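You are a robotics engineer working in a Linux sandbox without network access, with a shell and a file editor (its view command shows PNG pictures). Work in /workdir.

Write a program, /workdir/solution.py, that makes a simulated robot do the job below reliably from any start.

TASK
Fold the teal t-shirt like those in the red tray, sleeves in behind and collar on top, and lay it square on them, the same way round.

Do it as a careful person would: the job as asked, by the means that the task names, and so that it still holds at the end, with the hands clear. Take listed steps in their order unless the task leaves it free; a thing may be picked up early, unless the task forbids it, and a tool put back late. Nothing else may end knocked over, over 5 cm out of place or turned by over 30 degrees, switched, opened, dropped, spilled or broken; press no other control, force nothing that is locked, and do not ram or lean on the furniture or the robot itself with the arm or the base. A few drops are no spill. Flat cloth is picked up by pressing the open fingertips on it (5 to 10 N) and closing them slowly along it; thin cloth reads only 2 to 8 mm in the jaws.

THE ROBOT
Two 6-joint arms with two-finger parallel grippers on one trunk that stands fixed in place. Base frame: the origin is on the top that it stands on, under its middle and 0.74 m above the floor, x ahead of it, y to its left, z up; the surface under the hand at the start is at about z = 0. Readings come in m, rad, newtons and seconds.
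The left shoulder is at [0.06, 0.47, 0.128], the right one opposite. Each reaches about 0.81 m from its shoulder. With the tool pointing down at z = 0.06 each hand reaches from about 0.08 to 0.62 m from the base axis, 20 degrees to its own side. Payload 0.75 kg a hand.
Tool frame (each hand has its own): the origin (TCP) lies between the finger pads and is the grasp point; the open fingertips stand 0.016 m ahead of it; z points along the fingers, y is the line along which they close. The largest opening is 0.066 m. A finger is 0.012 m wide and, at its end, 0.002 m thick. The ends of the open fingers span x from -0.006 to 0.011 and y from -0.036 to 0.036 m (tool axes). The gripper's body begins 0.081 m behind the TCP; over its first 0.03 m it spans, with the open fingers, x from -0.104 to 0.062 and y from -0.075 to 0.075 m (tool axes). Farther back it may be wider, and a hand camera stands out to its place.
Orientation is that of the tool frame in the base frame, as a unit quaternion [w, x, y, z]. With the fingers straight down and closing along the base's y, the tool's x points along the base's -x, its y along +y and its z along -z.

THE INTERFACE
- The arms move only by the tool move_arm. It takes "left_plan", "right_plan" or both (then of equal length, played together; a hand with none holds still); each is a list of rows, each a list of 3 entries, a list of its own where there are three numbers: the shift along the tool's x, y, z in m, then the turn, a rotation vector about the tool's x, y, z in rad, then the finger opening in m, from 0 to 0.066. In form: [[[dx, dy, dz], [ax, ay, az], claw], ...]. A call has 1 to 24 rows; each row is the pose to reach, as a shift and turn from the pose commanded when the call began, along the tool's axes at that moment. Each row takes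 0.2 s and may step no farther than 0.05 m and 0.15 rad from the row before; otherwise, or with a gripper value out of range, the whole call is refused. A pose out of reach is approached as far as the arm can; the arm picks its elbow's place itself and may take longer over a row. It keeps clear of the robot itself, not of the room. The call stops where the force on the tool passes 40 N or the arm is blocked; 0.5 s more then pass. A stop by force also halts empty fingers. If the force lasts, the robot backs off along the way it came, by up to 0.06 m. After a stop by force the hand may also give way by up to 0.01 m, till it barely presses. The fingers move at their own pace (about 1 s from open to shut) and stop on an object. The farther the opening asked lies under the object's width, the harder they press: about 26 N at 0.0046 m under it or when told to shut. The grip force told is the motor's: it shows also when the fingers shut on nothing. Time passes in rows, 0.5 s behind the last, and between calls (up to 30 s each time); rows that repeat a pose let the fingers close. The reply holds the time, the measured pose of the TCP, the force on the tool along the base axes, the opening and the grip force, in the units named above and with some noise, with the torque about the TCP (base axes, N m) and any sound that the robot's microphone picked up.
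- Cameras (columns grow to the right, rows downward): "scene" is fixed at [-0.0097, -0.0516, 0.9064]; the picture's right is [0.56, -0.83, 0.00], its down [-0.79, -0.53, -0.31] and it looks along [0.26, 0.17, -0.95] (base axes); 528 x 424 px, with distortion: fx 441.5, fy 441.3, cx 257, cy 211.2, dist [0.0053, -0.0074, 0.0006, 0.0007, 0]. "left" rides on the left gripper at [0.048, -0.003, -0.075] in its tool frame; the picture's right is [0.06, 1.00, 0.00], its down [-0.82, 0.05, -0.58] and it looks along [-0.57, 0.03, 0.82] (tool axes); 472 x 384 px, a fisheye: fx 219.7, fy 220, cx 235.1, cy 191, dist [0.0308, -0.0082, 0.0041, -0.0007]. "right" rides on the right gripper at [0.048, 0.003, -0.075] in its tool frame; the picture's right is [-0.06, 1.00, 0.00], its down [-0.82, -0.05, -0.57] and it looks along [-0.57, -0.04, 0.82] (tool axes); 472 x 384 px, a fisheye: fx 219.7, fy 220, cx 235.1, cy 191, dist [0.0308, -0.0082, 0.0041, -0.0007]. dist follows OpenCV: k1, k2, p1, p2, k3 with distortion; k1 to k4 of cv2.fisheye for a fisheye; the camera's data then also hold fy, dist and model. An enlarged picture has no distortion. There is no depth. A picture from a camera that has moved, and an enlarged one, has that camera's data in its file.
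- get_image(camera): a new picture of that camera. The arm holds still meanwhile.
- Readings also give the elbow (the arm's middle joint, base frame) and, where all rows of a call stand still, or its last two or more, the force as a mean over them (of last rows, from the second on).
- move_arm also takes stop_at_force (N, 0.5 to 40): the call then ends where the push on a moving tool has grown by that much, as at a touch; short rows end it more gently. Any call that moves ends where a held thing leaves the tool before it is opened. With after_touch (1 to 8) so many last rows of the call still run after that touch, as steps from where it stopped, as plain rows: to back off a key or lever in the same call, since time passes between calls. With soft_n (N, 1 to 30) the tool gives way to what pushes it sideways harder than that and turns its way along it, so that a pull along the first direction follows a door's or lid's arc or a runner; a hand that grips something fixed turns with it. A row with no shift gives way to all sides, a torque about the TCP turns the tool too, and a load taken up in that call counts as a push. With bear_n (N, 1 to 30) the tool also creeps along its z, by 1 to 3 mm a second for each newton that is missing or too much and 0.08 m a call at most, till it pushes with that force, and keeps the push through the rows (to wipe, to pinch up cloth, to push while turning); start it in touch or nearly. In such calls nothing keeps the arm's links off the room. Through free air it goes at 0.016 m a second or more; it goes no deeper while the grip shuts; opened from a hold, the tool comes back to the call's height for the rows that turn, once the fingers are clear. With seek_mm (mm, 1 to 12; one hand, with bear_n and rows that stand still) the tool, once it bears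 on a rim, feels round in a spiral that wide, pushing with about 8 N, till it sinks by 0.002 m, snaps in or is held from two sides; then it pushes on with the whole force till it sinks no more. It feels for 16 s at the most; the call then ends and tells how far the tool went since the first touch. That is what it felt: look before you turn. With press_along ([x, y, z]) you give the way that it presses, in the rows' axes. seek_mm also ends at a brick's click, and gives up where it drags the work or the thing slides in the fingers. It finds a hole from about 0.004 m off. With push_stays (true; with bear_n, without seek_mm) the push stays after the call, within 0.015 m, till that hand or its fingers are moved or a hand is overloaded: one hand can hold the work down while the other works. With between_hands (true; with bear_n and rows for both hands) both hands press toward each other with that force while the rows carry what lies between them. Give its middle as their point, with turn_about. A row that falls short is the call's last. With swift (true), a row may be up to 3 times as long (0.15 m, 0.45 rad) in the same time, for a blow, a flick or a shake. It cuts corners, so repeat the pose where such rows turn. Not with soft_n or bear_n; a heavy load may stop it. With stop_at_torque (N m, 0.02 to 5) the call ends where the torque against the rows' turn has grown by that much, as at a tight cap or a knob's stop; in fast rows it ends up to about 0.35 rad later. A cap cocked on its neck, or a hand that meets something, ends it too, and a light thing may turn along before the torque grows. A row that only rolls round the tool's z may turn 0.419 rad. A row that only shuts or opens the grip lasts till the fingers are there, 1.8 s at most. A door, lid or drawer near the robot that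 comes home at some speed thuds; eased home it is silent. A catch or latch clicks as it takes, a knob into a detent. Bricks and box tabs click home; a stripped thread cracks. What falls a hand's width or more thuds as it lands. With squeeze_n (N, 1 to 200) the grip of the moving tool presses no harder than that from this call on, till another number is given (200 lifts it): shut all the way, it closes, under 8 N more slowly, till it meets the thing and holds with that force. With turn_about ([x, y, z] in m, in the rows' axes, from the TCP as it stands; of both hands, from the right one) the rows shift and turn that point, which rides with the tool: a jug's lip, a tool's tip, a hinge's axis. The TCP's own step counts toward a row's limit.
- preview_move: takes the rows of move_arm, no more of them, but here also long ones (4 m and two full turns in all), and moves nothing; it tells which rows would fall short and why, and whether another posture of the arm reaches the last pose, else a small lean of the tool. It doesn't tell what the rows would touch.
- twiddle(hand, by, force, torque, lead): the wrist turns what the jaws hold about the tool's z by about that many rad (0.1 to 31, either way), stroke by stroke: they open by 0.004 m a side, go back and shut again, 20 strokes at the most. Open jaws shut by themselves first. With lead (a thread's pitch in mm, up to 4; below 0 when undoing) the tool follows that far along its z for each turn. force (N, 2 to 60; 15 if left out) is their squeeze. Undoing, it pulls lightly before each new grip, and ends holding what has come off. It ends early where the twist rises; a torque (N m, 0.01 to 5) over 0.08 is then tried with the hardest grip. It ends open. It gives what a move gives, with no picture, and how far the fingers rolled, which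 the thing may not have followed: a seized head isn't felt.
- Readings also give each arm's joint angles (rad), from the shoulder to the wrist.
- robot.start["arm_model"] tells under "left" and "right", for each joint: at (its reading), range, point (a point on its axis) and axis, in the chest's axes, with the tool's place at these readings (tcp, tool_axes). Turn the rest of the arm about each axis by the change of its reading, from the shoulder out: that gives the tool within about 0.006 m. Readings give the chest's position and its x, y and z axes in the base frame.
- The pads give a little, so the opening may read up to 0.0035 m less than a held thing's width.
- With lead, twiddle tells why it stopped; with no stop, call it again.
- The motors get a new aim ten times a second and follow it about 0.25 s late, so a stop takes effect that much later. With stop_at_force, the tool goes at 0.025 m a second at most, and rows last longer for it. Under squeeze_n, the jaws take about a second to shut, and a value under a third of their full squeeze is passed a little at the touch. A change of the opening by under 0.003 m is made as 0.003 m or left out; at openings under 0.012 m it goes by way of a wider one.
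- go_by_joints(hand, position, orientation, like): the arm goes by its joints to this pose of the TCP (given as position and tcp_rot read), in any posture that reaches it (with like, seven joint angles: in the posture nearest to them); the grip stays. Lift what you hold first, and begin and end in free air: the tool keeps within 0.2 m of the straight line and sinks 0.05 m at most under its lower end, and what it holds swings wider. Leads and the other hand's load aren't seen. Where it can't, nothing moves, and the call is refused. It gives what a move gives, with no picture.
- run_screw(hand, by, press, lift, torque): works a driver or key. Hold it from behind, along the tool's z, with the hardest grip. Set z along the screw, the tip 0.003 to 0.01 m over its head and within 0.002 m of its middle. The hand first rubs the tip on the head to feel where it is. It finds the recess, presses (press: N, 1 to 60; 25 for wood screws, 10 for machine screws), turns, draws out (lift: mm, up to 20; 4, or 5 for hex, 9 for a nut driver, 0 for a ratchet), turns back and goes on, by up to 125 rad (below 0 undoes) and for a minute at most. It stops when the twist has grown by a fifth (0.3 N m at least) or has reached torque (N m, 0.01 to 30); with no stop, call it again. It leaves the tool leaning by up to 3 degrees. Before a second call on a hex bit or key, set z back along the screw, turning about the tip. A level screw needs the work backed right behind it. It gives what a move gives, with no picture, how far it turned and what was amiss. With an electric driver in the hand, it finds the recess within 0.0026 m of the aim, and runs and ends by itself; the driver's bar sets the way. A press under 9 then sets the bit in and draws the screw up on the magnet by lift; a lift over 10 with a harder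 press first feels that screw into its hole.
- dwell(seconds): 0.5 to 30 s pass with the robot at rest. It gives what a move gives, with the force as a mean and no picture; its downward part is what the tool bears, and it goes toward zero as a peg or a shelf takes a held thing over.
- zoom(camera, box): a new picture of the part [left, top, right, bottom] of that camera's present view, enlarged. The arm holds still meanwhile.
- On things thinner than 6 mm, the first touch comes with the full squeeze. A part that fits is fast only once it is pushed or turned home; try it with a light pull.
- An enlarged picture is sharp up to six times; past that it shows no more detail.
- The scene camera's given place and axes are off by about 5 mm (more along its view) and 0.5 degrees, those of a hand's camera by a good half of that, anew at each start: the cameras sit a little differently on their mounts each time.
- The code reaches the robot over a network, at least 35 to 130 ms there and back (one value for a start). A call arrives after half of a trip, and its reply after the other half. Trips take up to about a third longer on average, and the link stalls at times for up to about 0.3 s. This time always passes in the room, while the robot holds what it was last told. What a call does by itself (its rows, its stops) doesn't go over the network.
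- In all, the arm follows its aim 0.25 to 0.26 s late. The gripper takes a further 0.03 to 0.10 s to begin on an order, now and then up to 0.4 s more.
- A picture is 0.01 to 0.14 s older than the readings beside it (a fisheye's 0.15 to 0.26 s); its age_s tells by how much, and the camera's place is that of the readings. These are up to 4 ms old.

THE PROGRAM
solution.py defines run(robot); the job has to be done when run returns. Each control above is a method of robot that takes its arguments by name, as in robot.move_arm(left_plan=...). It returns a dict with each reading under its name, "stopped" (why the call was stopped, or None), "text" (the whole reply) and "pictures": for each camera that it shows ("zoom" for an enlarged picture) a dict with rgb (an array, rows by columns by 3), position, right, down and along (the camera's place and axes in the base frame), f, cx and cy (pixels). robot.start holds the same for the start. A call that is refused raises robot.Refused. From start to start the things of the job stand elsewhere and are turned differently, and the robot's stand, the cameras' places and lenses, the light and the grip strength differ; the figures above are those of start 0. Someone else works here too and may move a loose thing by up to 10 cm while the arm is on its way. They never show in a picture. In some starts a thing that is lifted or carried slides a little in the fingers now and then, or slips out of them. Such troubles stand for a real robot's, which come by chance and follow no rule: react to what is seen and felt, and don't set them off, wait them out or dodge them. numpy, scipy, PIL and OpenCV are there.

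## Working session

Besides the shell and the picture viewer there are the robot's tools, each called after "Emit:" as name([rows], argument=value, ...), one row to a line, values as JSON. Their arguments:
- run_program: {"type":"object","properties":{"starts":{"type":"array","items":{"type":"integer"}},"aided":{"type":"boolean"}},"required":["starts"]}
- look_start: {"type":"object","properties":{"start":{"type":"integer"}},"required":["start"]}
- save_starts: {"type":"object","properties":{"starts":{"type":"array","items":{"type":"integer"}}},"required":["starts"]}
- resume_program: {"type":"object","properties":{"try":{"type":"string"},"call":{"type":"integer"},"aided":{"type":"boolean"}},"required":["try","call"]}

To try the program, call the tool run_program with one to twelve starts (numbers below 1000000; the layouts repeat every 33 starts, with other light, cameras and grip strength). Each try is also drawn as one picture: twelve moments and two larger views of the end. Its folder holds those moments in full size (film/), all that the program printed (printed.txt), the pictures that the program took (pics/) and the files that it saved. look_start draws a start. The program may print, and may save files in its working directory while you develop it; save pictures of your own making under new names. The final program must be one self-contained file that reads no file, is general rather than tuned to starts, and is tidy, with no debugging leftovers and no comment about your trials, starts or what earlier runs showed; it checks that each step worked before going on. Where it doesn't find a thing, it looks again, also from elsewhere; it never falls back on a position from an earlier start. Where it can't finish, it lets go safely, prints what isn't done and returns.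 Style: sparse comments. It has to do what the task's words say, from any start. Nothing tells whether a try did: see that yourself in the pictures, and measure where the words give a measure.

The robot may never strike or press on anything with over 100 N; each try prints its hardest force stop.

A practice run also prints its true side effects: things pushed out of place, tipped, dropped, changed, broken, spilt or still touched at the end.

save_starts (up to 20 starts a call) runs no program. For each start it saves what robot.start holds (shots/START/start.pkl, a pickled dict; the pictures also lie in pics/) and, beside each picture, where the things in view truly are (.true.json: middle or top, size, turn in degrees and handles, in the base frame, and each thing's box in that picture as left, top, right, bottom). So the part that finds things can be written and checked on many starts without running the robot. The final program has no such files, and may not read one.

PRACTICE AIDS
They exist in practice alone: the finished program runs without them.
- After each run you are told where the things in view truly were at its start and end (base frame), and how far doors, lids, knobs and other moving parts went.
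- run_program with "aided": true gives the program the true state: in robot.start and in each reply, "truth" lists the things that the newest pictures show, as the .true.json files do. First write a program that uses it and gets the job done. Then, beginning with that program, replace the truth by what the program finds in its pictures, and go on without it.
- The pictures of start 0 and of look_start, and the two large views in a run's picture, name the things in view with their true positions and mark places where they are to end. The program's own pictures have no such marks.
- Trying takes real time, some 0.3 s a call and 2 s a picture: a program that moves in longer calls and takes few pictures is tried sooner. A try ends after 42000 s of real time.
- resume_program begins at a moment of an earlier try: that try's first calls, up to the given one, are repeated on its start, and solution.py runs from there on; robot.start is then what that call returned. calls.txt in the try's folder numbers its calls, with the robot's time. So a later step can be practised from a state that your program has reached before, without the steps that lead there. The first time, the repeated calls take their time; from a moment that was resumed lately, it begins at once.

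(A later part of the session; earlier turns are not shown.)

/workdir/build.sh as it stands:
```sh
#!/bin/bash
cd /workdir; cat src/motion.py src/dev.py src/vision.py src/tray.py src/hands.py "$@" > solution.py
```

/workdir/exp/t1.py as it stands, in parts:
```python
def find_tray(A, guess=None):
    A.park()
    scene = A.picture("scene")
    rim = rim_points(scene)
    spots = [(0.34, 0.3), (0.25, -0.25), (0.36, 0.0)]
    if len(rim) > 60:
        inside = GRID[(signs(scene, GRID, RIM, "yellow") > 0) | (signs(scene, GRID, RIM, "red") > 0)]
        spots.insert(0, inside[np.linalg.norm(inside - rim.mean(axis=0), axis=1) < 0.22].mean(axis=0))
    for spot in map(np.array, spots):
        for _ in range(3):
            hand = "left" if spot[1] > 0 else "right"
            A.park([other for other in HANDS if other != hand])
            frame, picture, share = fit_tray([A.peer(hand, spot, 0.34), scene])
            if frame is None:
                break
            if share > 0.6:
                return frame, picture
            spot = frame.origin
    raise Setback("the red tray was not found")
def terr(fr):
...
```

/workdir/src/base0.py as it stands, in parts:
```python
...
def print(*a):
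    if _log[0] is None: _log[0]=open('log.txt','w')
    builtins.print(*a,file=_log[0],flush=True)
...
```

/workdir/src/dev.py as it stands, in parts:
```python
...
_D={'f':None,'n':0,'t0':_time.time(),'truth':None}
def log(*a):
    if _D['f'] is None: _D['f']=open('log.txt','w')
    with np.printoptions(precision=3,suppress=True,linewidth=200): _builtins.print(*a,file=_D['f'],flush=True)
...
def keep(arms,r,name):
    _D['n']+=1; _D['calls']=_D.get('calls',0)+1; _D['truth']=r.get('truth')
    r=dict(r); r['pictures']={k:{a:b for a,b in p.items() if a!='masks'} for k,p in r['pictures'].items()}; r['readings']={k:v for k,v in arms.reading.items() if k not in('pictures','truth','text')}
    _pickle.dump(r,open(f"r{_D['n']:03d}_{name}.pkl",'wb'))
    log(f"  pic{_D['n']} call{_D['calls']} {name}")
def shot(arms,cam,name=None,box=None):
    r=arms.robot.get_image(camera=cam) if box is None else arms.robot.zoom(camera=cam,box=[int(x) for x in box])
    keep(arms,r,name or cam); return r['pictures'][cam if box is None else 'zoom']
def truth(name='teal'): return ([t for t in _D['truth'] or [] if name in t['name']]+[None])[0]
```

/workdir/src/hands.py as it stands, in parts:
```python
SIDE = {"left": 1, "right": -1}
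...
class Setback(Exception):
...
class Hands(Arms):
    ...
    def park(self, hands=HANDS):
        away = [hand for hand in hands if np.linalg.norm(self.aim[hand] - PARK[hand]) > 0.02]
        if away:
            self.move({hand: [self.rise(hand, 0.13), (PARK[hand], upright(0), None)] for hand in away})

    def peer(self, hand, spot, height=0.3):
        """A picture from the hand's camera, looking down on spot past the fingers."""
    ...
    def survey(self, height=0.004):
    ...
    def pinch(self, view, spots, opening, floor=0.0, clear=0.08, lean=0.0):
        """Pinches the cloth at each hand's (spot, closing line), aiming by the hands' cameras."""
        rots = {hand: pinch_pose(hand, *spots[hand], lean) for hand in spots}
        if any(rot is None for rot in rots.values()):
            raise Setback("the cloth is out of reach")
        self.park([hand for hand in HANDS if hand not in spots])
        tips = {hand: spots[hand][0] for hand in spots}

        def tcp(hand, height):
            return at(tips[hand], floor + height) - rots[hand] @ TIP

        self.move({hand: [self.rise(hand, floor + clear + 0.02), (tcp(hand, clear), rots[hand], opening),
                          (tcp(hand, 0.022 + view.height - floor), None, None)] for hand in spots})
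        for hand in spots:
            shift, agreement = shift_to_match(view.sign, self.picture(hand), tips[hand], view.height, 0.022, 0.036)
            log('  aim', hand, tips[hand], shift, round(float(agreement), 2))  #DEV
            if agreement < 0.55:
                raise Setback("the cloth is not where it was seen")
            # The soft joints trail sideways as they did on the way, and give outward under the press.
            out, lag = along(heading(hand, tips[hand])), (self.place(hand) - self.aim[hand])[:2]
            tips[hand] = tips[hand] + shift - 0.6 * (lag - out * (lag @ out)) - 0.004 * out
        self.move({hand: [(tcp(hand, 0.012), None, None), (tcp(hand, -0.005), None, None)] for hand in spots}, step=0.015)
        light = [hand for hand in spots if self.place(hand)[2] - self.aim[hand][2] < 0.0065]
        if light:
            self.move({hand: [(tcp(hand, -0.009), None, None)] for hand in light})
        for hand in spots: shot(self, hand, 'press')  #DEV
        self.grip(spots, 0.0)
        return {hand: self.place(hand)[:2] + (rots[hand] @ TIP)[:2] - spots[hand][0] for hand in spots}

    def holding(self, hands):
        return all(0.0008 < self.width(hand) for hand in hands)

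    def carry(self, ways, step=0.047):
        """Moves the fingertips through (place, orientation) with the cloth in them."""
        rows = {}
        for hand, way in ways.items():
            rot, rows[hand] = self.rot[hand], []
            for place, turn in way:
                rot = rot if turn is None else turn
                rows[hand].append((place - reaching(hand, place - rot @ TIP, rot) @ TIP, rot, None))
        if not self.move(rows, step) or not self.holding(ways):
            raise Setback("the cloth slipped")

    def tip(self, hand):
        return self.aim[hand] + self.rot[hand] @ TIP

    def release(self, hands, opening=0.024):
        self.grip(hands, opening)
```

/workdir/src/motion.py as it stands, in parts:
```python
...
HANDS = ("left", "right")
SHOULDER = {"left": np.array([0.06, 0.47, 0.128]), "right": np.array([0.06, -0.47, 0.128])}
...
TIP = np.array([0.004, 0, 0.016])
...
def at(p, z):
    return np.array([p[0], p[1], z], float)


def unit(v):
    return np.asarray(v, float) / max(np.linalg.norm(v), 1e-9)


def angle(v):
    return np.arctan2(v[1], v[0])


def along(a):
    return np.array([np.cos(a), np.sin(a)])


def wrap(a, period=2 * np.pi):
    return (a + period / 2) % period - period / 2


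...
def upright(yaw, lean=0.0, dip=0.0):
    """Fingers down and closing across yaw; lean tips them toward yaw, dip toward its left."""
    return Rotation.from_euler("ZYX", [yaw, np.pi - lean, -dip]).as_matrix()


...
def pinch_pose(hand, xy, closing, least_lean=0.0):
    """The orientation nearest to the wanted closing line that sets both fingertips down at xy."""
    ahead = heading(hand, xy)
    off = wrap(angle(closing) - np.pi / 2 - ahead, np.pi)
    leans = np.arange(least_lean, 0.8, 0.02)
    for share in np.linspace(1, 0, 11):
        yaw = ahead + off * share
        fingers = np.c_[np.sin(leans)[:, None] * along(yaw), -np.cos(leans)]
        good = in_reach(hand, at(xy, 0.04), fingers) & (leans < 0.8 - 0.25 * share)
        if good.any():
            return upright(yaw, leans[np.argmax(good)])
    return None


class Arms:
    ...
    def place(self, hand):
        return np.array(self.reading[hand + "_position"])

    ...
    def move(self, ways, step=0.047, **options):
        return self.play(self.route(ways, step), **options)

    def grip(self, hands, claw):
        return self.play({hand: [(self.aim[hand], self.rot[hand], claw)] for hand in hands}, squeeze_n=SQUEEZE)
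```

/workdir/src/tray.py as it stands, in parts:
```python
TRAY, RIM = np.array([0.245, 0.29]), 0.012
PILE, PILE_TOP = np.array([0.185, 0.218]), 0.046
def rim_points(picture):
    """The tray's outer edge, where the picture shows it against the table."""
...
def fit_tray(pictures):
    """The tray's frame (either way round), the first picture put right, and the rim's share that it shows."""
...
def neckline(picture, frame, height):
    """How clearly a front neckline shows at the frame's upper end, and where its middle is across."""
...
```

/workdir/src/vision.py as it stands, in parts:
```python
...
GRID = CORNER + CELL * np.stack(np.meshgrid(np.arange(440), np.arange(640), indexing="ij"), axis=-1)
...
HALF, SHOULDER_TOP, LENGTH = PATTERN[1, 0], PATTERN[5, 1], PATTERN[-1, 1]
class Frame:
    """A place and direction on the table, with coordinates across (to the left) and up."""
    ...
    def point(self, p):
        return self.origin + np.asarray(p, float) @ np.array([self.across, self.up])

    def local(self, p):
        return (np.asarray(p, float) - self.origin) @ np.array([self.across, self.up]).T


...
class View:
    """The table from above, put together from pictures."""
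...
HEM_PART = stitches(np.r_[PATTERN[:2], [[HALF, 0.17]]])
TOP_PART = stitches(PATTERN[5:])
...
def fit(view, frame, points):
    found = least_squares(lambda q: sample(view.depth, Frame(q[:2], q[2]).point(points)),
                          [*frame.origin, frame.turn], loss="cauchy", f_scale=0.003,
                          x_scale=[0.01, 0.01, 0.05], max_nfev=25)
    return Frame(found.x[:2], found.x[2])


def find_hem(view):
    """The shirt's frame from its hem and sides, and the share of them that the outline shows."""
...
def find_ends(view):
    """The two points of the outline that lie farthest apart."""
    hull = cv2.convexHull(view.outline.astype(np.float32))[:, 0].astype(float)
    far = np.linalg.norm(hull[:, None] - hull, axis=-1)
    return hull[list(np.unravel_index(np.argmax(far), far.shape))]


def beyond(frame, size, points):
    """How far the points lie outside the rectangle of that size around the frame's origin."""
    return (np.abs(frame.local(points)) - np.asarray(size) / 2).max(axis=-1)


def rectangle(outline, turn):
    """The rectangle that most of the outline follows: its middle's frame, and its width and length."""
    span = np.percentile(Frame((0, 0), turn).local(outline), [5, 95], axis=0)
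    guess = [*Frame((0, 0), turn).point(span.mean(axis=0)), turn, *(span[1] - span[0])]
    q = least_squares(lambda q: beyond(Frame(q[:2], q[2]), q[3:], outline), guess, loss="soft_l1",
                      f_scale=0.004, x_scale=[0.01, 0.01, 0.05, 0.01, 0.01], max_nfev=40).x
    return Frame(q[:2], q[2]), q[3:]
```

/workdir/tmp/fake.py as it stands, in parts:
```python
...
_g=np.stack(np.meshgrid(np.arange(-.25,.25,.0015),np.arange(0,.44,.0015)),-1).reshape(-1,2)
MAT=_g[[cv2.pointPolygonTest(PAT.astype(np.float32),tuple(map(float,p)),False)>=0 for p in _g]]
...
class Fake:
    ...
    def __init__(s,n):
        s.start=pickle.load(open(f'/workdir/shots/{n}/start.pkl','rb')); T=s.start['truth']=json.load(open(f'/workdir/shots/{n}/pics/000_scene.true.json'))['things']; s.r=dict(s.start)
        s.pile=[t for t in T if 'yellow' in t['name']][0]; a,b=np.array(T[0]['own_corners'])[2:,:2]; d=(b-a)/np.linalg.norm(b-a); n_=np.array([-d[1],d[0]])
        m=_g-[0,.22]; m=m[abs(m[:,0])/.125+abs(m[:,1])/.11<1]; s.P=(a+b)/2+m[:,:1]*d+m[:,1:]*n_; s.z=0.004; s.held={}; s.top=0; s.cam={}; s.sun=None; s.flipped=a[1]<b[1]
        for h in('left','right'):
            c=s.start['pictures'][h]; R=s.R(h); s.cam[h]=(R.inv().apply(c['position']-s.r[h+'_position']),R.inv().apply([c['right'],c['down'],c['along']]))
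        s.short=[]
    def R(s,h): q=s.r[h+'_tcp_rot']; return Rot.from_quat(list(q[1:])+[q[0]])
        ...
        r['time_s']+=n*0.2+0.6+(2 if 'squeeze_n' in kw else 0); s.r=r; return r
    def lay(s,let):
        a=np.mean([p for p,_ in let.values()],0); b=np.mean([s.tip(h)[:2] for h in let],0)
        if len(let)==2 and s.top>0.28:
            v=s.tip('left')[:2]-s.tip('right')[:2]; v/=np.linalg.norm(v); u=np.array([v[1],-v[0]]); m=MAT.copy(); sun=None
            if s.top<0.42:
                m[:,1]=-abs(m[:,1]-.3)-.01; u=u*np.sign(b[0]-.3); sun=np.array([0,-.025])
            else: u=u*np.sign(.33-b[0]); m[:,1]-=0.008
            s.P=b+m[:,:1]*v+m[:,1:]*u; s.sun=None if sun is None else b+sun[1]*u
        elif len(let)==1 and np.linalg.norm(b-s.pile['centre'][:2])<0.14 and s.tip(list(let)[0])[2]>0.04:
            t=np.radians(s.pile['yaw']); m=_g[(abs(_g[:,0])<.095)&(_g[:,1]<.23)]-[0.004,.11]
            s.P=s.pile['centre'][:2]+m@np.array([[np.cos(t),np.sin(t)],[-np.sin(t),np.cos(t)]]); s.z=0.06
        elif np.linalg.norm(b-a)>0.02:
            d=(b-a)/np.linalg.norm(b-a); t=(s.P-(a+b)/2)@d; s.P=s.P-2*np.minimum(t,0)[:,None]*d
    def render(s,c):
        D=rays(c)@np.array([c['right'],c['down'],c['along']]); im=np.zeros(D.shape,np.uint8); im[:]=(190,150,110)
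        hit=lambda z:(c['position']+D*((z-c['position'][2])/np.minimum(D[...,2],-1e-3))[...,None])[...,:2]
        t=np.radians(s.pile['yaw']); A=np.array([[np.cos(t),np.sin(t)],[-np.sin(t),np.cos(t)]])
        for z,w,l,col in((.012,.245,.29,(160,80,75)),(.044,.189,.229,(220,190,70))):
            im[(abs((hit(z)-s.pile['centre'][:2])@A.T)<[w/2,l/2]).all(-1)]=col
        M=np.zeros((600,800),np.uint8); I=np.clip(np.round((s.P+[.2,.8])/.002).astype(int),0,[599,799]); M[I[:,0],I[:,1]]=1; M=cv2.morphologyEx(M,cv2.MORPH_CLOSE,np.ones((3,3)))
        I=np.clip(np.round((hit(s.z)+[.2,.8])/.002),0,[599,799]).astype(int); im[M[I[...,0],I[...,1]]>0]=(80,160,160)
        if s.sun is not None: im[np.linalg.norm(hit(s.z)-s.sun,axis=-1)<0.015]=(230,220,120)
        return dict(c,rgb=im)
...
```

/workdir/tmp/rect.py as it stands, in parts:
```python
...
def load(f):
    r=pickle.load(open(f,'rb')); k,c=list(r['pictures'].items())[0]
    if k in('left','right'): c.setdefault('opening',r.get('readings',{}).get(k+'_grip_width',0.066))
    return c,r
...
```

View /workdir/tmp/v.png

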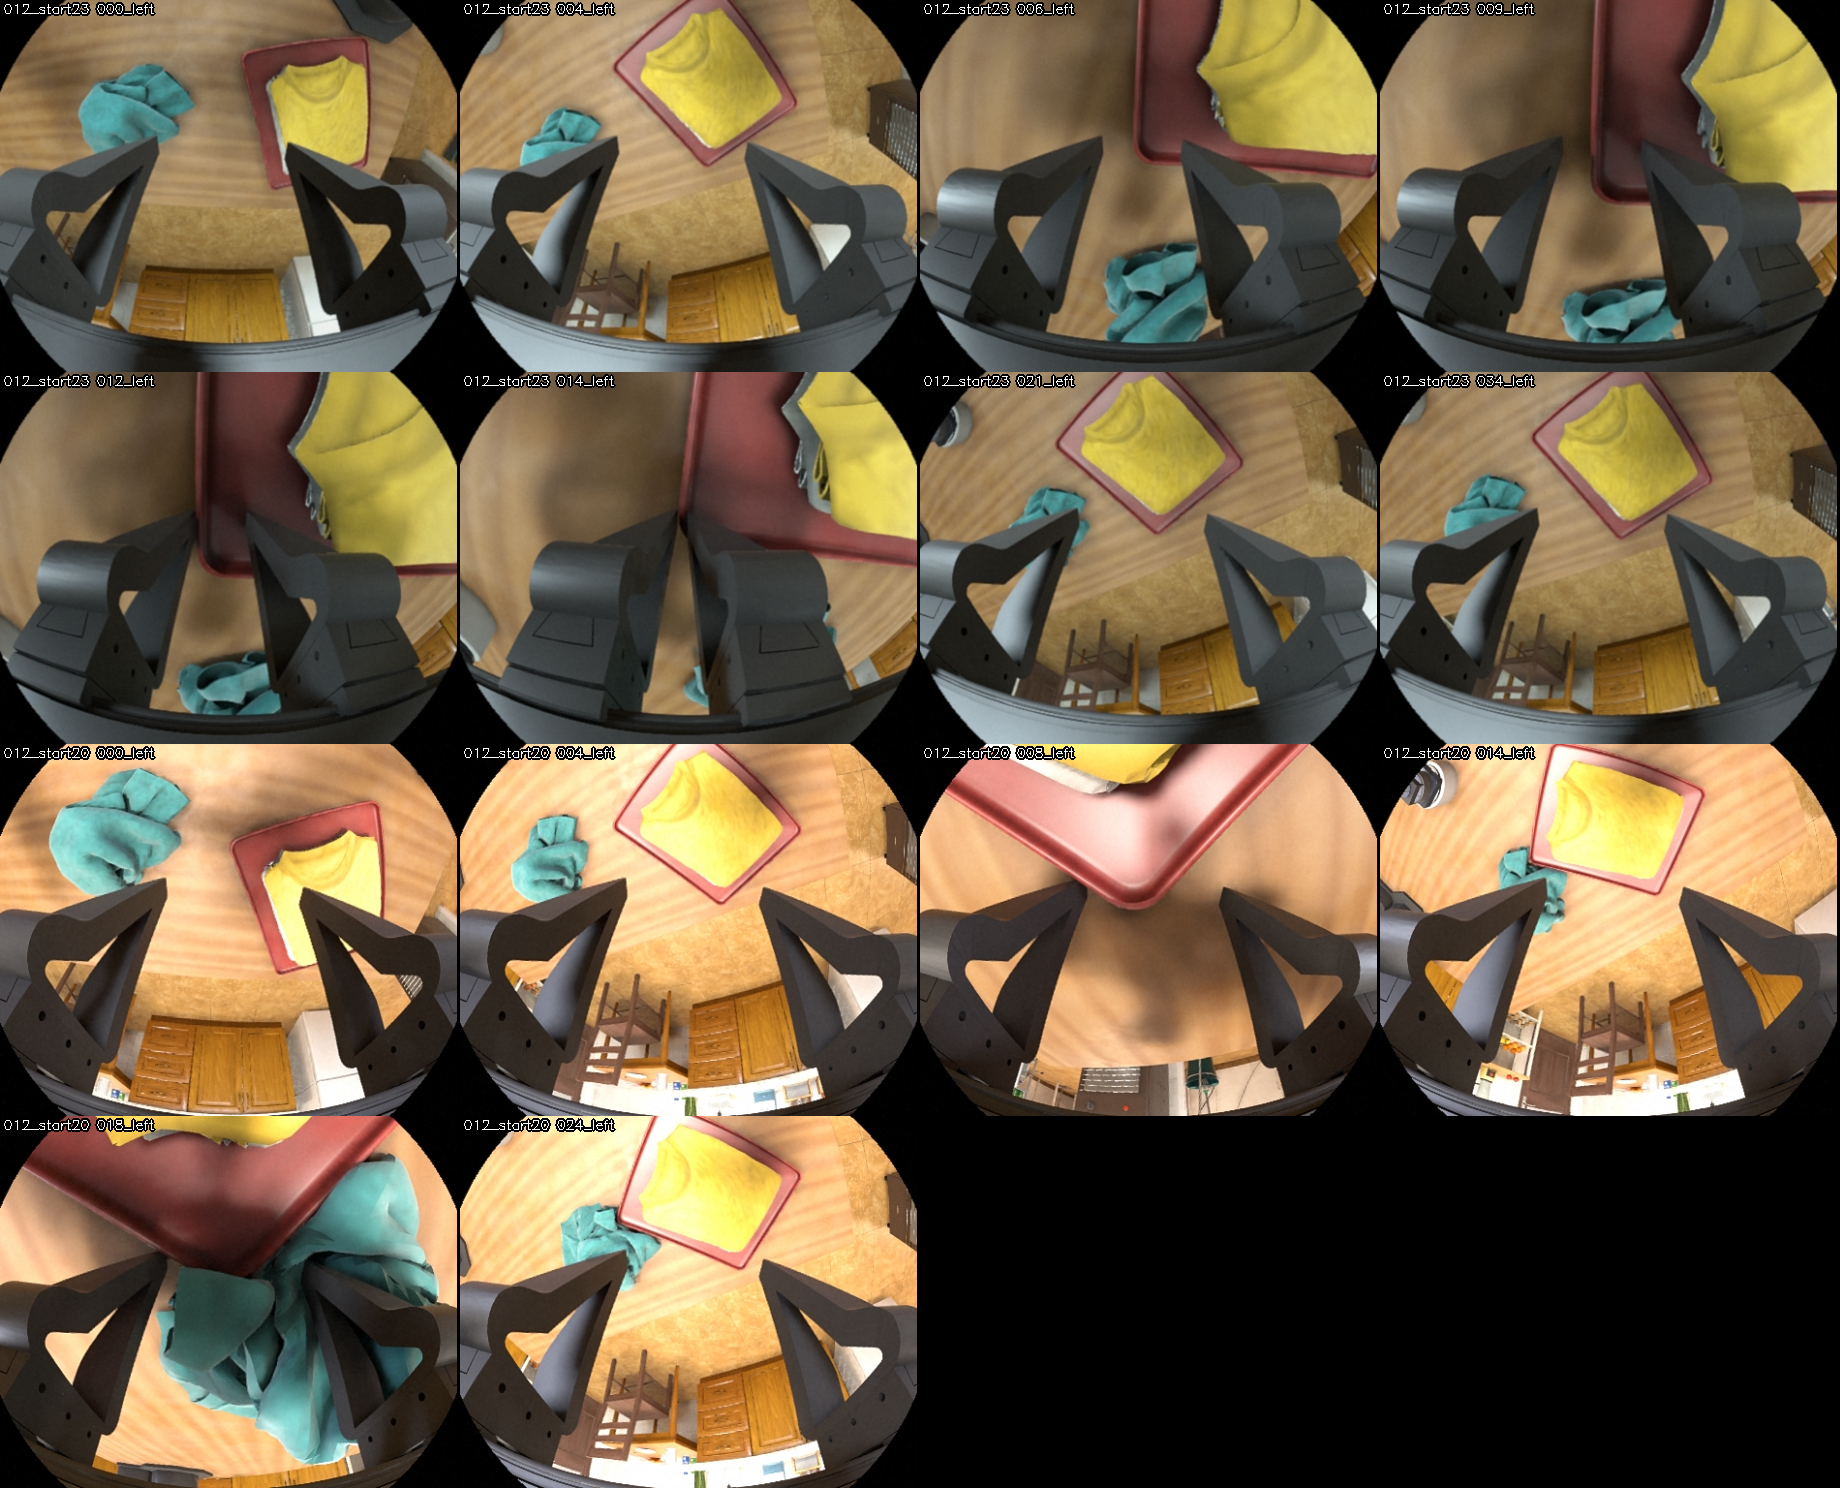

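```bash
cd /workdir
python3 - <<'E'
s=open('src/motion.py').read()
s=s.replace("(leans < 0.8 - 0.25 * share)","(leans < max(0.8 - 0.25 * share, least_lean + 0.2))")
open('src/motion.py','w').write(s)
s=open('src/hands.py').read()
s=s.replace("(tcp(hand, 0.022 + view.height - floor), None, None)]","(tcp(hand, 0.022 + 2 * (view.height - floor)), None, None)]")
s=s.replace('''        for hand in spots: shot(self, hand, 'press')  #DEV
        self.grip(spots, 0.0)
''','''        self.grip(spots, 0.0)
        empty = [hand for hand in spots if not self.holding([hand])]
        if empty:
            self.move({hand: [(tcp(hand, 0.02), None, None)] for hand in empty})
            self.grip(empty, opening + 0.016)
            self.move({hand: [(tcp(hand, -0.008), None, None)] for hand in empty}, step=0.015)
            self.grip(empty, 0.0)
        for hand in spots: shot(self, hand, 'shut')  #DEV
        if not self.holding(spots):
            raise Setback("the fingers shut on nothing")
''')
s=s.replace('''    def carry(self, ways, step=0.047):''','''    def carry(self, ways, step=0.047, **options):''').replace("if not self.move(rows, step) or","if not self.move(rows, step, **options) or")
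s=s.replace('''    def release(self, hands, opening=0.024):
        self.grip(hands, opening)
''','''    def release(self, hands, opening=0.024, stroke=None):
        """Opens the fingers; a stroke outward then lays the pinched edge flat."""
        self.grip(hands, opening)
        if stroke is not None:
            self.move({hand: [(self.aim[hand] + at(stroke, 0), None, None)] for hand in hands}, step=0.015)
''')
open('src/hands.py','w').write(s)
E
cat > src/job.py <<'E'


FOLD = 0.092
BITE, JAWS = 0.024, 0.032
GRAB = np.array([0.08, 0.142])


def by_side(first, second):
    """Deals two things, each beginning with a place, to the left and the right hand."""
    return dict(zip(HANDS, sorted((first, second), key=lambda thing: -thing[0][1])))


def nearer(p):
    return "left" if p[1] > 0 else "right"


def arc(start, end, rise, low):
    return [(at(start + (end - start) * (1 - np.cos(t)) / 2, low * t / np.pi + rise * np.sin(t)), None)
            for t in np.linspace(0, np.pi, 9)[1:]]


def abreast(frame, gap, way, inward=0.0, lean=0.0):
    """Both hands' ways, a gap apart, through (up, height) over the frame's middle line."""
    yaw = wrap(frame.turn, np.pi)
    return {hand: [(at(frame.point((0, up)) + SIDE[hand] * gap / 2 * along(yaw + np.pi / 2), z),
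                    upright(yaw - SIDE[hand] * inward, lean)) for up, z in way] for hand in HANDS}


def side_edge(view, frame, side, up):
    return side * frame.local(view.edge(frame.point((0, up)), side * frame.across))[0]


class Job(Hands):
    tray = home = None

    def find_tray(self):
        """Finds the tray anew, with its frame pointing to the pile's collars; gives the picture."""
        self.park()
        scene = self.picture("scene")
        spots = [(0.34, 0.3), (0.25, -0.25), (0.36, 0.0)]
        rim = rim_points(scene)
        if self.tray is not None:
            spots.insert(0, self.tray.origin)
        elif len(rim) > 60:
            spots.insert(0, cv2.minAreaRect(rim.astype(np.float32))[0])
        for spot in map(np.array, spots):
            for _ in range(3):
                self.park([hand for hand in HANDS if hand != nearer(spot)])
                frame, picture, share = fit_tray([self.peer(nearer(spot), spot, 0.35), scene])
                if frame is None:
                    break
                if share > 0.55:
                    ends = [frame, Frame(frame.origin, frame.turn + np.pi)]
                    self.tray = max(ends, key=lambda end: neckline(picture, end, PILE_TOP)[0]
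                                    if self.tray is None else end.up @ self.tray.up)
                    terr(self.tray)  #DEV
                    return picture
                spot = frame.origin
        raise Setback("the red tray was not found")

    def slide_tray(self, goal):
        """Slides the tray to goal by the rim at its collar end."""
        for _ in range(6):
            picture, turn = self.find_tray(), wrap(goal.turn - self.tray.turn)
            if np.linalg.norm(goal.origin - self.tray.origin) < 0.022 and abs(turn) < 0.16:
                return picture
            hand, turn = nearer(self.tray.origin), np.clip(turn, -0.9, 0.9)
            grab = max(GRAB, GRAB * [-1, 1], key=lambda p: np.linalg.norm(self.tray.point(p) - SHOULDER[hand][:2]))
            rot = pinch_pose(hand, self.tray.point(grab), self.tray.up)
            if rot is None:
                break

            def pose(share, height, claw=None):
                frame = Frame(self.tray.origin + share * (goal.origin - self.tray.origin), self.tray.turn + share * turn)
                turned_rot = Rotation.from_rotvec([0, 0, share * turn]).as_matrix() @ rot
                return at(frame.point(grab), height) - turned_rot @ TIP, turned_rot, claw

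            self.move({hand: [pose(0, 0.14, 0.036), pose(0, 0.08)]})
            rim = rim_points(self.picture(hand))
            if len(rim) < 30 or np.percentile(np.abs(beyond(self.tray, TRAY, rim)), 60) > 0.016:
                continue
            self.move({hand: [pose(0, 0.03), pose(0, 0.001)]}, step=0.03)
            self.grip([hand], 0.0)
            if self.holding([hand]):
                self.move({hand: [pose(share, 0.006) for share in (0, 0.25, 0.5, 0.75, 1)]}, step=0.025)
                self.tray = Frame(goal.origin, self.tray.turn + turn)
            self.release([hand], 0.018)
        raise Setback("the tray could not be slid into place")

    def spread(self, view, y):
        """Lifts the heap by its two far ends, draws it taut and lays it away from the robot."""
        spots, cloth = [], GRID[view.shape]
        for end in find_ends(view):
            inward = unit(cloth[np.linalg.norm(cloth - end, axis=1) < 0.04].mean(axis=0) - end)
            spots.append((end + 0.024 * inward, along(angle(inward) + np.pi / 2)))
        self.pinch(view, by_side(*spots), 0.04, clear=0.13, lean=0.15)
        line, gap = Frame((0, y), 0), np.linalg.norm(spots[0][0] - spots[1][0])
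        self.carry(abreast(line, gap, [(0.26, 0.2), (0.17, 0.4)]))
        while gap < 0.425:
            gap += 0.04 if gap < 0.37 else 0.02
            self.carry(abreast(line, gap, [(0.17, 0.4)]))
            if np.linalg.norm(self.aim["left"] - self.aim["right"]) \
                    - np.linalg.norm(self.place("left") - self.place("right")) > 0.012:
                break
        self.carry(abreast(line, gap - 0.015, [(0.165, 0.35), (0.2, 0.28), (0.28, 0.18), (0.455, 0.014)]))
        self.release(HANDS, 0.04)

    def lay_flat(self, view, frame, lay):
        """Hangs the shirt by the corners of its hem and lays it down with the hem at lay."""
        outline, spots = frame.local(view.outline), []
        for side in (1, -1):
            corner = outline[np.argmax(outline @ [side, -1])]
            up = frame.local(view.edge(frame.point((corner[0] - side * 0.02, 0.05)), -frame.up))[1] + 0.008
            across = side_edge(view, frame, side, up + 0.02) - (0.021 - JAWS / 2)
            spots.append((frame.point((side * across, up)), frame.across))
        self.pinch(view, by_side(*spots), JAWS)
        gap = 2 * (HALF - 0.021) + 0.008
        if V['lay'] == 'old':
            self.carry(abreast(lay, gap, [(0.18, 0.2), (0.3, 0.475), (0.44, 0.445), (0.4, 0.345), (0.24, 0.155), (0.08, 0.035), (0.008, 0.008)]))
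        elif V['lay'] == 'high':
            self.carry(abreast(lay, gap, [(0.18, 0.2), (0.3, 0.51), (0.44, 0.49), (0.42, 0.41), (0.36, 0.32), (0.24, 0.17), (0.08, 0.04), (0.008, 0.008)]))
        else:
            self.carry(abreast(lay, gap, [(0.18, 0.2), (0.22, 0.51)]))
            self.carry(abreast(lay, gap, [(0.45, 0.47), (0.42, 0.38), (0.24, 0.14), (0.1, 0.05)]), step=0.11, swift=True)
            self.carry(abreast(lay, gap, [(0.008, 0.008)]))
        self.release(HANDS)

    def fold_side(self, view, frame, side, up):
        """Takes the side's edge at up and turns it over the fold line."""
        edge = side_edge(view, frame, side, up)
        start = frame.point((side * (edge - BITE + JAWS / 2), up))
        end = frame.point((side * (2 * FOLD - edge + BITE + 0.012), up + (0.06 * 2 * (edge - BITE - FOLD) if up > 0.2 else 0)))
        hand = "left" if side * frame.across[1] > 0 else "right"
        offset = self.pinch(view, {hand: (start, frame.across)}, JAWS)[hand]
        try:
            self.carry({hand: arc(self.tip(hand)[:2], end + offset, V['rise'] * np.linalg.norm(end - start), 0.014)}, step=0.035)
        finally:
            self.release([hand], 0.02)

    def fold_up(self, view, frame):
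        """Lays the hem on the shoulders."""
        strip, (width, _) = rectangle(view.outline, frame.turn)
        top = np.percentile(strip.local(view.outline)[:, 1], 99)
        spots = [(view.edge(strip.point((across, 0)), -strip.up) + (BITE - JAWS / 2) * strip.up, strip.up)
                 for across in (width / 2 - 0.024, 0.024 - width / 2)]
        spots = by_side(*spots)
        offsets = self.pinch(view, spots, JAWS, lean=0.5)
        self.carry({hand: arc(self.tip(hand)[:2], strip.point((strip.local(spots[hand][0])[0], top - 0.055)) + offsets[hand],
                              0.14, 0.024) for hand in HANDS}, step=0.04)
        self.release(HANDS, 0.022, 0.025 * strip.up if V['stroke'] else None)

    def lay_on_pile(self, view, frame):
        """Lifts the bundle by its fold, so that it turns over as it is drawn onto the pile."""
        bundle, (width, length) = rectangle(view.outline, frame.turn)
        log('bundle', bundle.origin, np.degrees(bundle.turn), width, length)  #DEV
        if V['grasp'] == 'along':
            gap, inward, lean, last = width - 0.048, np.pi / 2, 0.5, -0.094
            spots = [(view.edge(bundle.point((across, 0)), -bundle.up) + 0.008 * bundle.up, bundle.up) for across in (gap / 2, -gap / 2)]
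        else:
            gap, inward, lean, last = width - 0.03, 0, 0, -0.098
            up = bundle.local(view.edge(bundle.origin, -bundle.up))[1] + 0.014
            spots = [(bundle.point((side * (side_edge(view, bundle, side, up + 0.015) - 0.005), up)), bundle.across) for side in (1, -1)]
        offsets = self.pinch(view, by_side(*spots), 0.04, lean=lean)
        ways = abreast(bundle, gap, [(-0.08, 0.06), (-0.01, 0.17), (0, PILE_TOP + 0.26)], inward, lean)
        self.carry({hand: [(p + at(offsets[hand], 0), rot) for p, rot in ways[hand]] for hand in HANDS}, step=0.04)
        shot(self, 'scene', 'air')  #DEV
        way = [(0.15, 0.26), (0.125, 0.19), (0.03, 0.13), (-0.055, 0.055), (last, 0.018)]
        self.carry(abreast(self.tray, gap, [(up, PILE_TOP + z) for up, z in way], inward, lean), step=0.035)
        for hand in HANDS: shot(self, hand, 'laid')  #DEV
        self.release(HANDS, 0.03, -0.025 * self.tray.up if V['stroke'] else None)

    def inspect(self, picture):
        view = View(picture, PILE_TOP + 0.012)
        shirt, size = rectangle(view.outline, self.tray.turn)
        log('INSPECT', self.tray.local(shirt.origin), np.degrees(wrap(shirt.turn - self.tray.turn)).round(1), size,
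            beyond(self.tray, PILE, view.outline).max().round(3), neckline(picture, self.tray, PILE_TOP + 0.02), len(view.cut), truth())

    def work(self):
        self.find_tray()
        self.home = self.tray
        side = np.sign(self.tray.origin[1])
        room = (side * self.tray.point(TRAY / 2 * [[1, 1], [1, -1], [-1, 1], [-1, -1]])[:, 1]).min()
        if self.tray.up[0] < 0:
            lay = Frame((0.11, side * np.clip(room - 0.255, -0.175, -0.1)), 0)
        else:
            lay = Frame((0.52, -side * 0.09), np.pi)
        if room - side * lay.origin[1] < 0.235:
            self.slide_tray(Frame((max(self.tray.origin[0], 0.33), lay.origin[1] + side * 0.39), lay.turn + np.pi))
        self.spread(look(self, 'heap', 0.008), lay.origin[1])
        view = look(self, 's1')
        frame, share = find_hem(view); log('hem', share)
        if share < 0.7: raise Setback('no hem')
        self.lay_flat(view, frame, lay)
        view = look(self, 's2')
        frame, share = find_hem(view); log('hem', share)
        if share < 0.7: raise Setback('no hem')
        frame = fit(view, frame, np.r_[HEM_PART, TOP_PART])
        ups = np.array([0.025, 0.1, 0.2, 0.29, 0.37])
        for s in (1, -1):
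            for i in range(3):
                edges = np.array([side_edge(view, frame, s, up) for up in ups]); log('  edges', s, edges)
                if edges.max() < FOLD + 0.028: break
                try: self.fold_side(view, frame, s, 0.29 if i == 0 else ups[np.argmax(edges)])
                except Setback as e: log('SETBACK', e)
                view = look(self, f'f{s}_{i}', 0.006)
        self.fold_up(view, frame)
        look(self, 'folded', 0.012)
        self.slide_tray(Frame((0.32, side * max(side * lay.origin[1] + 0.275, 0.15)), lay.turn + np.pi))
        self.lay_on_pile(look(self, 'bundle', 0.012), frame)
        self.inspect(self.find_tray())
        self.inspect(self.slide_tray(self.home))
E
cat > exp/e7.py <<'E'


V={}
def terr(fr):
    t=truth('tray')
    if t: log('  TRAY err',1000*(fr.origin-t['centre'][:2]),np.degrees(wrap(fr.turn-np.radians(t['yaw']+90))).round(1),t['centre'],t['yaw'])
def look(A,name,h=0.004):
    view=A.survey(h); log('LOOK',name,round(view.area,4),len(view.pictures),{k:v for k,v in (truth() or {}).items() if k in('own_corners','neck','top_z','lies_open')}); keep(A,{'pictures':{'scene':{k:v for k,v in view.pictures[0].items() if k!='masks'}},'truth':_D['truth']},'V'+name); _D['calls']-=1; return view
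def run(robot):
    A=Job(robot); T=robot.start['truth']; _D['truth']=T
    V.update(zip(('lay','rise','grasp','stroke'),{0.306:('old',.4,'along',0),0.257:('high',.4,'along',1),0.323:('swift',.4,'across',0),0.348:('high',.32,'across',1),0.324:('swift',.32,'along',0),0.225:('old',.4,'along',1)}[T[0]['centre'][0]])); log(V)
    try: A.work()
    except Setback as e:
        log('SETBACK',e,A.reading['text']); print('setback',e); A.grip(HANDS,0.04); look(A,'fail')
    A.park()
E
python3 - <<'E'
s=open('/workdir/tmp/fake.py').read()
a=s.index('    def lay(s,let):'); b=s.index('    def render(s,c):')
s=s[:a]+'''    def lay(s,let):
        a=np.mean([p for p,_ in let.values()],0); b=np.mean([s.tip(h)[:2] for h in let],0); h0=list(let)[0]
        t=np.radians(s.pile['yaw']); A=np.array([[np.cos(t),np.sin(t)],[-np.sin(t),np.cos(t)]]); c=np.array(s.pile['centre'][:2])
        if len(let)==1 and abs((abs((a-c)@A.T)-[.1225,.145]).max())<.012:
            w=(s.R(h0)*let[h0][1].inv()).as_rotvec()[2]; M=np.array([[np.cos(w),np.sin(w)],[-np.sin(w),np.cos(w)]])
            if s.z>.05: s.P=b+(s.P-a)@M
            for t in s.start['truth'][1:]: t['centre']=[*map(float,b+(np.array(t['centre'][:2])-a)@M),0]; t['yaw']+=np.degrees(w)
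        elif len(let)==2 and s.tip(h0)[2]>0.05:
            m=_g[(abs(_g[:,0])<.095)&(_g[:,1]<.23)]-[0.004,.11]; s.P=c+m@A; s.z=0.06
        elif len(let)==2 and s.top>0.28:
            v=s.tip('left')[:2]-s.tip('right')[:2]; v/=np.linalg.norm(v); u=np.array([v[1],-v[0]]); m=MAT.copy(); sun=None
            if s.top<0.45:
                m[:,1]=-abs(m[:,1]-.3)-.01; u=u*np.sign(b[0]-.3); sun=np.array([0,-.025])
            else: u=u*np.sign(.33-b[0]); m[:,1]-=0.008
            s.P=b+m[:,:1]*v+m[:,1:]*u; s.sun=None if sun is None else b+sun[1]*u
        elif np.linalg.norm(b-a)>0.02:
            d=(b-a)/np.linalg.norm(b-a); t=(s.P-(a+b)/2)@d; s.P=s.P-2*np.minimum(t,0)[:,None]*d
'''+s[b:]
s=s.replace("        M=np.zeros((600,800),np.uint8)","        q=(hit(.044)-s.pile['centre'][:2])@A.T; im[(abs(np.hypot(q[...,0],q[...,1]-.102)-.057)<.003)&(q[...,1]<.1)]=(180,150,50)\n        M=np.zeros((600,800),np.uint8)")
s=s.replace("s.r=dict(s.start)\n","s.r=dict(s.start)\n        if len(T)<4: T+=[dict(T[1],name='red tray')]\n",1)
open('/workdir/tmp/fake.py','w').write(s)
E
./build.sh src/job.py exp/e7.py; python3 tmp/fake.py 17 9 4 29 28 15; grep -v "mv\|pic\| tray" /tmp/fk/15/log.txt | cut -c1-170; grep -c mv /tmp/fk/*/log.txt
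```

```text
17 ok 167 short: [] 0
9 ok 172 short: [] 0
4 ok 179 short: [('right', [0.12, -0.25, 0.04]), ('right', [0.12, -0.25, 0.04])] 15
29 ok 178 short: [] 0
28 ok 181 short: [] 0
setback the red tray was not found
15 ok 232 short: [] 0
{'lay': 'old', 'rise': 0.4, 'grasp': 'along', 'stroke': 1}
  TRAY err [ 3.438 -2.083] 1.0 [0.182, -0.217, 0.007] -79.0
  TRAY err [ 3.162 -2.175] 1.0 [0.182, -0.217, 0.007] -79.0
  TRAY err [ 1.541 -2.795] 1.1 [0.32736070662685457, -0.2972140252527549, 0] -91.02213304492828
LOOK heap 0.0275 1 {'top_z': 0.111, 'own_corners': [[0.146, 0.062, 0.001], [0.219, 0.06, 0.001], [0.261, -0.049, 0.001], [0.182, 0.14, 0.001]], 'lies_open': 0.21, 'neck':
  aim left [0.184 0.134] [0.    0.002] 0.97
  aim right [ 0.259 -0.048] [0. 0.] 0.98
LOOK s1 0.1032 1 {'top_z': 0.111, 'own_corners': [[0.146, 0.062, 0.001], [0.219, 0.06, 0.001], [0.261, -0.049, 0.001], [0.182, 0.14, 0.001]], 'lies_open': 0.21, 'neck': [
hem 0.9978821
  aim left [0.159 0.242] [-0.002  0.002] 0.97
  aim right [ 0.158 -0.065] [0.    0.002] 0.97
LOOK s2 0.1455 1 {'top_z': 0.111, 'own_corners': [[0.146, 0.062, 0.001], [0.219, 0.06, 0.001], [0.261, -0.049, 0.001], [0.182, 0.14, 0.001]], 'lies_open': 0.21, 'neck': [
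hem 0.9995788
  edges 1 [0.158 0.159 0.159 0.223 0.178]
  aim right [ 0.235 -0.126] [0. 0.] 0.98
LOOK f1_0 0.1174 1 {'top_z': 0.111, 'own_corners': [[0.146, 0.062, 0.001], [0.219, 0.06, 0.001], [0.261, -0.049, 0.001], [0.182, 0.14, 0.001]], 'lies_open': 0.21, 'neck':
  edges 1 [0.096 0.101 0.107 0.111 0.115]
  edges -1 [0.159 0.158 0.158 0.221 0.183]
  aim left [0.235 0.302] [0.    0.002] 0.97
LOOK f-1_0 0.0888 1 {'top_z': 0.111, 'own_corners': [[0.146, 0.062, 0.001], [0.219, 0.06, 0.001], [0.261, -0.049, 0.001], [0.182, 0.14, 0.001]], 'lies_open': 0.21, 'neck'
  edges -1 [0.095 0.098 0.104 0.11  0.114]
  aim left [0.517 0.167] [0.002 0.004] 0.98
  aim right [0.516 0.007] [0. 0.] 0.98
LOOK folded 0.0496 1 {'top_z': 0.111, 'own_corners': [[0.146, 0.062, 0.001], [0.219, 0.06, 0.001], [0.261, -0.049, 0.001], [0.182, 0.14, 0.001]], 'lies_open': 0.21, 'neck
  TRAY err [ 1.282 -2.332] 1.1 [0.32736070662685457, -0.2972140252527549, 0] -91.02213304492828
  TRAY err [ 0.726 -0.451] 1.0 [0.3187200174903863, -0.18266699779072992, 0] -91.06362667079489
LOOK bundle 0.0496 1 {'top_z': 0.111, 'own_corners': [[0.146, 0.062, 0.001], [0.219, 0.06, 0.001], [0.261, -0.049, 0.001], [0.182, 0.14, 0.001]], 'lies_open': 0.21, 'neck
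bundle [0.213 0.086] -180.53746686654668 0.21678469891154084 0.22777379849903043
  aim left [0.322 0.17 ] [0.002 0.01 ] 0.98
  aim right [0.32  0.001] [ 0.    -0.002] 0.98
  TRAY err [ 0.936 -2.908] 1.0 [0.3187200174903863, -0.18266699779072992, 0] -91.06362667079489
INSPECT [0.007 0.007] -0.5 [0.188 0.229] 0.013 (np.float32(5.5386803e-08), (np.float64(0.006000000000000026), np.float64(0.08600000000000002))) 25 {'name': 'teal t-shirt'
  TRAY err [ 0.936 -2.908] 1.0 [0.3187200174903863, -0.18266699779072992, 0] -91.06362667079489
left_position: [0.3361, 0.2487, 0.2367]
left_tcp_rot: [-0.005, 0.002, 1.0, 0.005]
left_force: [0.3, 0.1, 0.5]
left_wrist_torque: [0.0, 0.01, 0.02]
left_grip_width: 0.066
left_grip_force: 0.0
left_joint angles: [0.677, -0.009, 0.0, 1.553, 0.0, 1.613, 0.672]
left_elbow: [0.1038, 0.4342, 0.4292]
right_position: [0.3955, -0.4696, 0.2038]
right_tcp_rot: [-0.006, -0.002, 1.0, -0.001]
right_force: [-0.8, -0.3, -0.2]
right_wrist_torque: [-0.01, -0.04, 0.01]
right_grip_width: 0.066
right_grip_force: 0.1
right_joint angles: [0.002, -0.066, 0.0, 1.73, -0.002, 1.492, -0.002]
right_elbow: [0.0998, -0.47, 0.4311]
chest position: [0.0001, -0.0, 0.1279]
chest axes: [[1.0, 0.0, 0.0], [0.0, 1.0, 0.0], [0.0, 0.0, 1.0]]
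LOOK fail 0.0481 1 {'top_z': 0.111, 'own_corners': [[0.146, 0.062, 0.001], [0.219, 0.06, 0.001], [0.261, -0.049, 0.001], [0.182, 0.14, 0.001]], 'lies_open': 0.21, 'neck':
/tmp/fk/15/log.txt:112
/tmp/fk/17/log.txt:76
/tmp/fk/20/log.txt:12
/tmp/fk/23/log.txt:21
/tmp/fk/26/log.txt:18
/tmp/fk/28/log.txt:81
/tmp/fk/29/log.txt:80
/tmp/fk/31/log.txt:12
/tmp/fk/4/log.txt:85
/tmp/fk/8/log.txt:18
/tmp/fk/9/log.txt:77
```

```bash
cd /workdir && grep -n " tray\|mv" /tmp/fk/15/log.txt | tail -22 | cut -c1-190; python3 - <<'E'
import pickle
s=pickle.load(open('/workdir/shots/0/start.pkl','rb'))
for j in s['arm_model']['right']['joints'] if 'joints' in s['arm_model']['right'] else s['arm_model']['right']: print(j)
E
```

```text
218:  mv160 t=216.2 w=83 n=6  | l [0.326, 0.308, 0.35] e[0, 0, 0] r0 F[0, 0, 0] g66.0/0
220:  tray [ 0.187 -0.22 ] 12.0 [-0.035  0.043 -0.099 -0.017 -0.075 -0.049  0.112 -0.11   0.041  0.018  0.075  0.125] [141, 501] 0.28
221:  mv162 t=218.0 w=83 n=6  | l [0.25, 0.48, 0.2] e[0, 0, 0] r0 F[0, 0, 0] g66.0/0
222:  mv163 t=220.2 w=83 n=8  | r [0.181, -0.233, 0.35] e[0, 0, 0] r0 F[-1, 0, 0] g66.0/0
224:  tray [ 0.187 -0.22 ] 12.0 [-0.167  0.015 -0.049  0.038 -0.076 -0.018  0.119 -0.065  0.035 -0.038  0.075  0.15 ] [237, 501] 0.49
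225:  mv165 t=221.0 w=84 n=1  | r [0.18, -0.233, 0.35] e[0, 0, 0] r0 F[-1, 0, 0] g66.0/0
227:  tray [ 0.187 -0.22 ] 12.0 [-0.177  0.009 -0.046  0.028 -0.068 -0.001  0.108 -0.074  0.031 -0.028  0.067  0.147] [229, 501] 0.48
228:  mv167 t=222.0 w=84 n=2  | r [0.241, -0.261, 0.35] e[0, 0, 0] r0 F[-1, 0, 0] g66.0/0
230:  tray [ 0.186 -0.218] 192.0 [-0.024  0.072 -0.01   0.064 -0.202  0.069  0.288 -0.031  0.087 -0.064  0.202  0.143] [215, 501] 0.45
231:  mv169 t=223.0 w=84 n=2  | r [0.18, -0.231, 0.35] e[0, 0, 0] r0 F[-1, 0, 0] g66.0/0
233:  tray [ 0.187 -0.219] 12.0 [-0.109 -0.029 -0.016 -0.017 -0.134 -0.094  0.19  -0.104  0.048  0.017  0.134  0.117] [259, 501] 0.54
234:  mv171 t=223.8 w=85 n=1  | r [0.181, -0.232, 0.35] e[0, 0, 0] r0 F[-1, 0, 0] g66.0/0
236:  tray [ 0.186 -0.22 ] 12.0 [-0.161  0.01  -0.033  0.04  -0.077 -0.022  0.121 -0.063  0.033 -0.04   0.077  0.151] [238, 501] 0.49
237:  mv173 t=225.20000000000002 w=85 n=4  | r [0.279, -0.127, 0.35] e[0, 0, 0] r0 F[-1, 0, 0] g66.0/0
239:  tray [ 0.188 -0.219] 12.0 [-0.07  -0.093 -0.026 -0.121 -0.162 -0.113  0.215 -0.185  0.062  0.121  0.161  0.067] [244, 501] 0.51
240:  mv175 t=226.60000000000002 w=86 n=4  | r [0.182, -0.232, 0.35] e[0, 0, 0] r0 F[-1, 0, 0] g66.0/0
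242:  tray [ 0.187 -0.22 ] 12.0 [-0.124 -0.006 -0.046  0.01  -0.115 -0.057  0.168 -0.084  0.048 -0.01   0.115  0.132] [231, 501] 0.48
243:  mv177 t=227.40000000000003 w=86 n=1  | r [0.18, -0.232, 0.35] e[0, 0, 0] r0 F[-1, 0, 0] g66.0/0
245:  tray [ 0.187 -0.221] 192.0 [-0.205 -0.004 -0.032  0.014 -0.038 -0.069  0.067 -0.089  0.019 -0.014  0.037  0.145] [228, 501] 0.47
246:SETBACK the red tray was not found time_s: 0.0
265:  mv179 t=230.20000000000005 w=87 n=1  | l [0.25, 0.48, 0.2] e[0, 0, 0] r0 F[0, 0, 0] g40.0/0 | r [0.18, -0.232, 0.35] e[0, 0, 0] r0 F[-1, 0, 0] g40.0/0
266:  mv180 t=232.40000000000003 w=87 n=8  | r [0.25, -0.52, 0.2] e[0, 0, 0] r0 F[-1, 0, 0] g40.0/0
at
range
point
axis
slides
tcp
tool_axes
```

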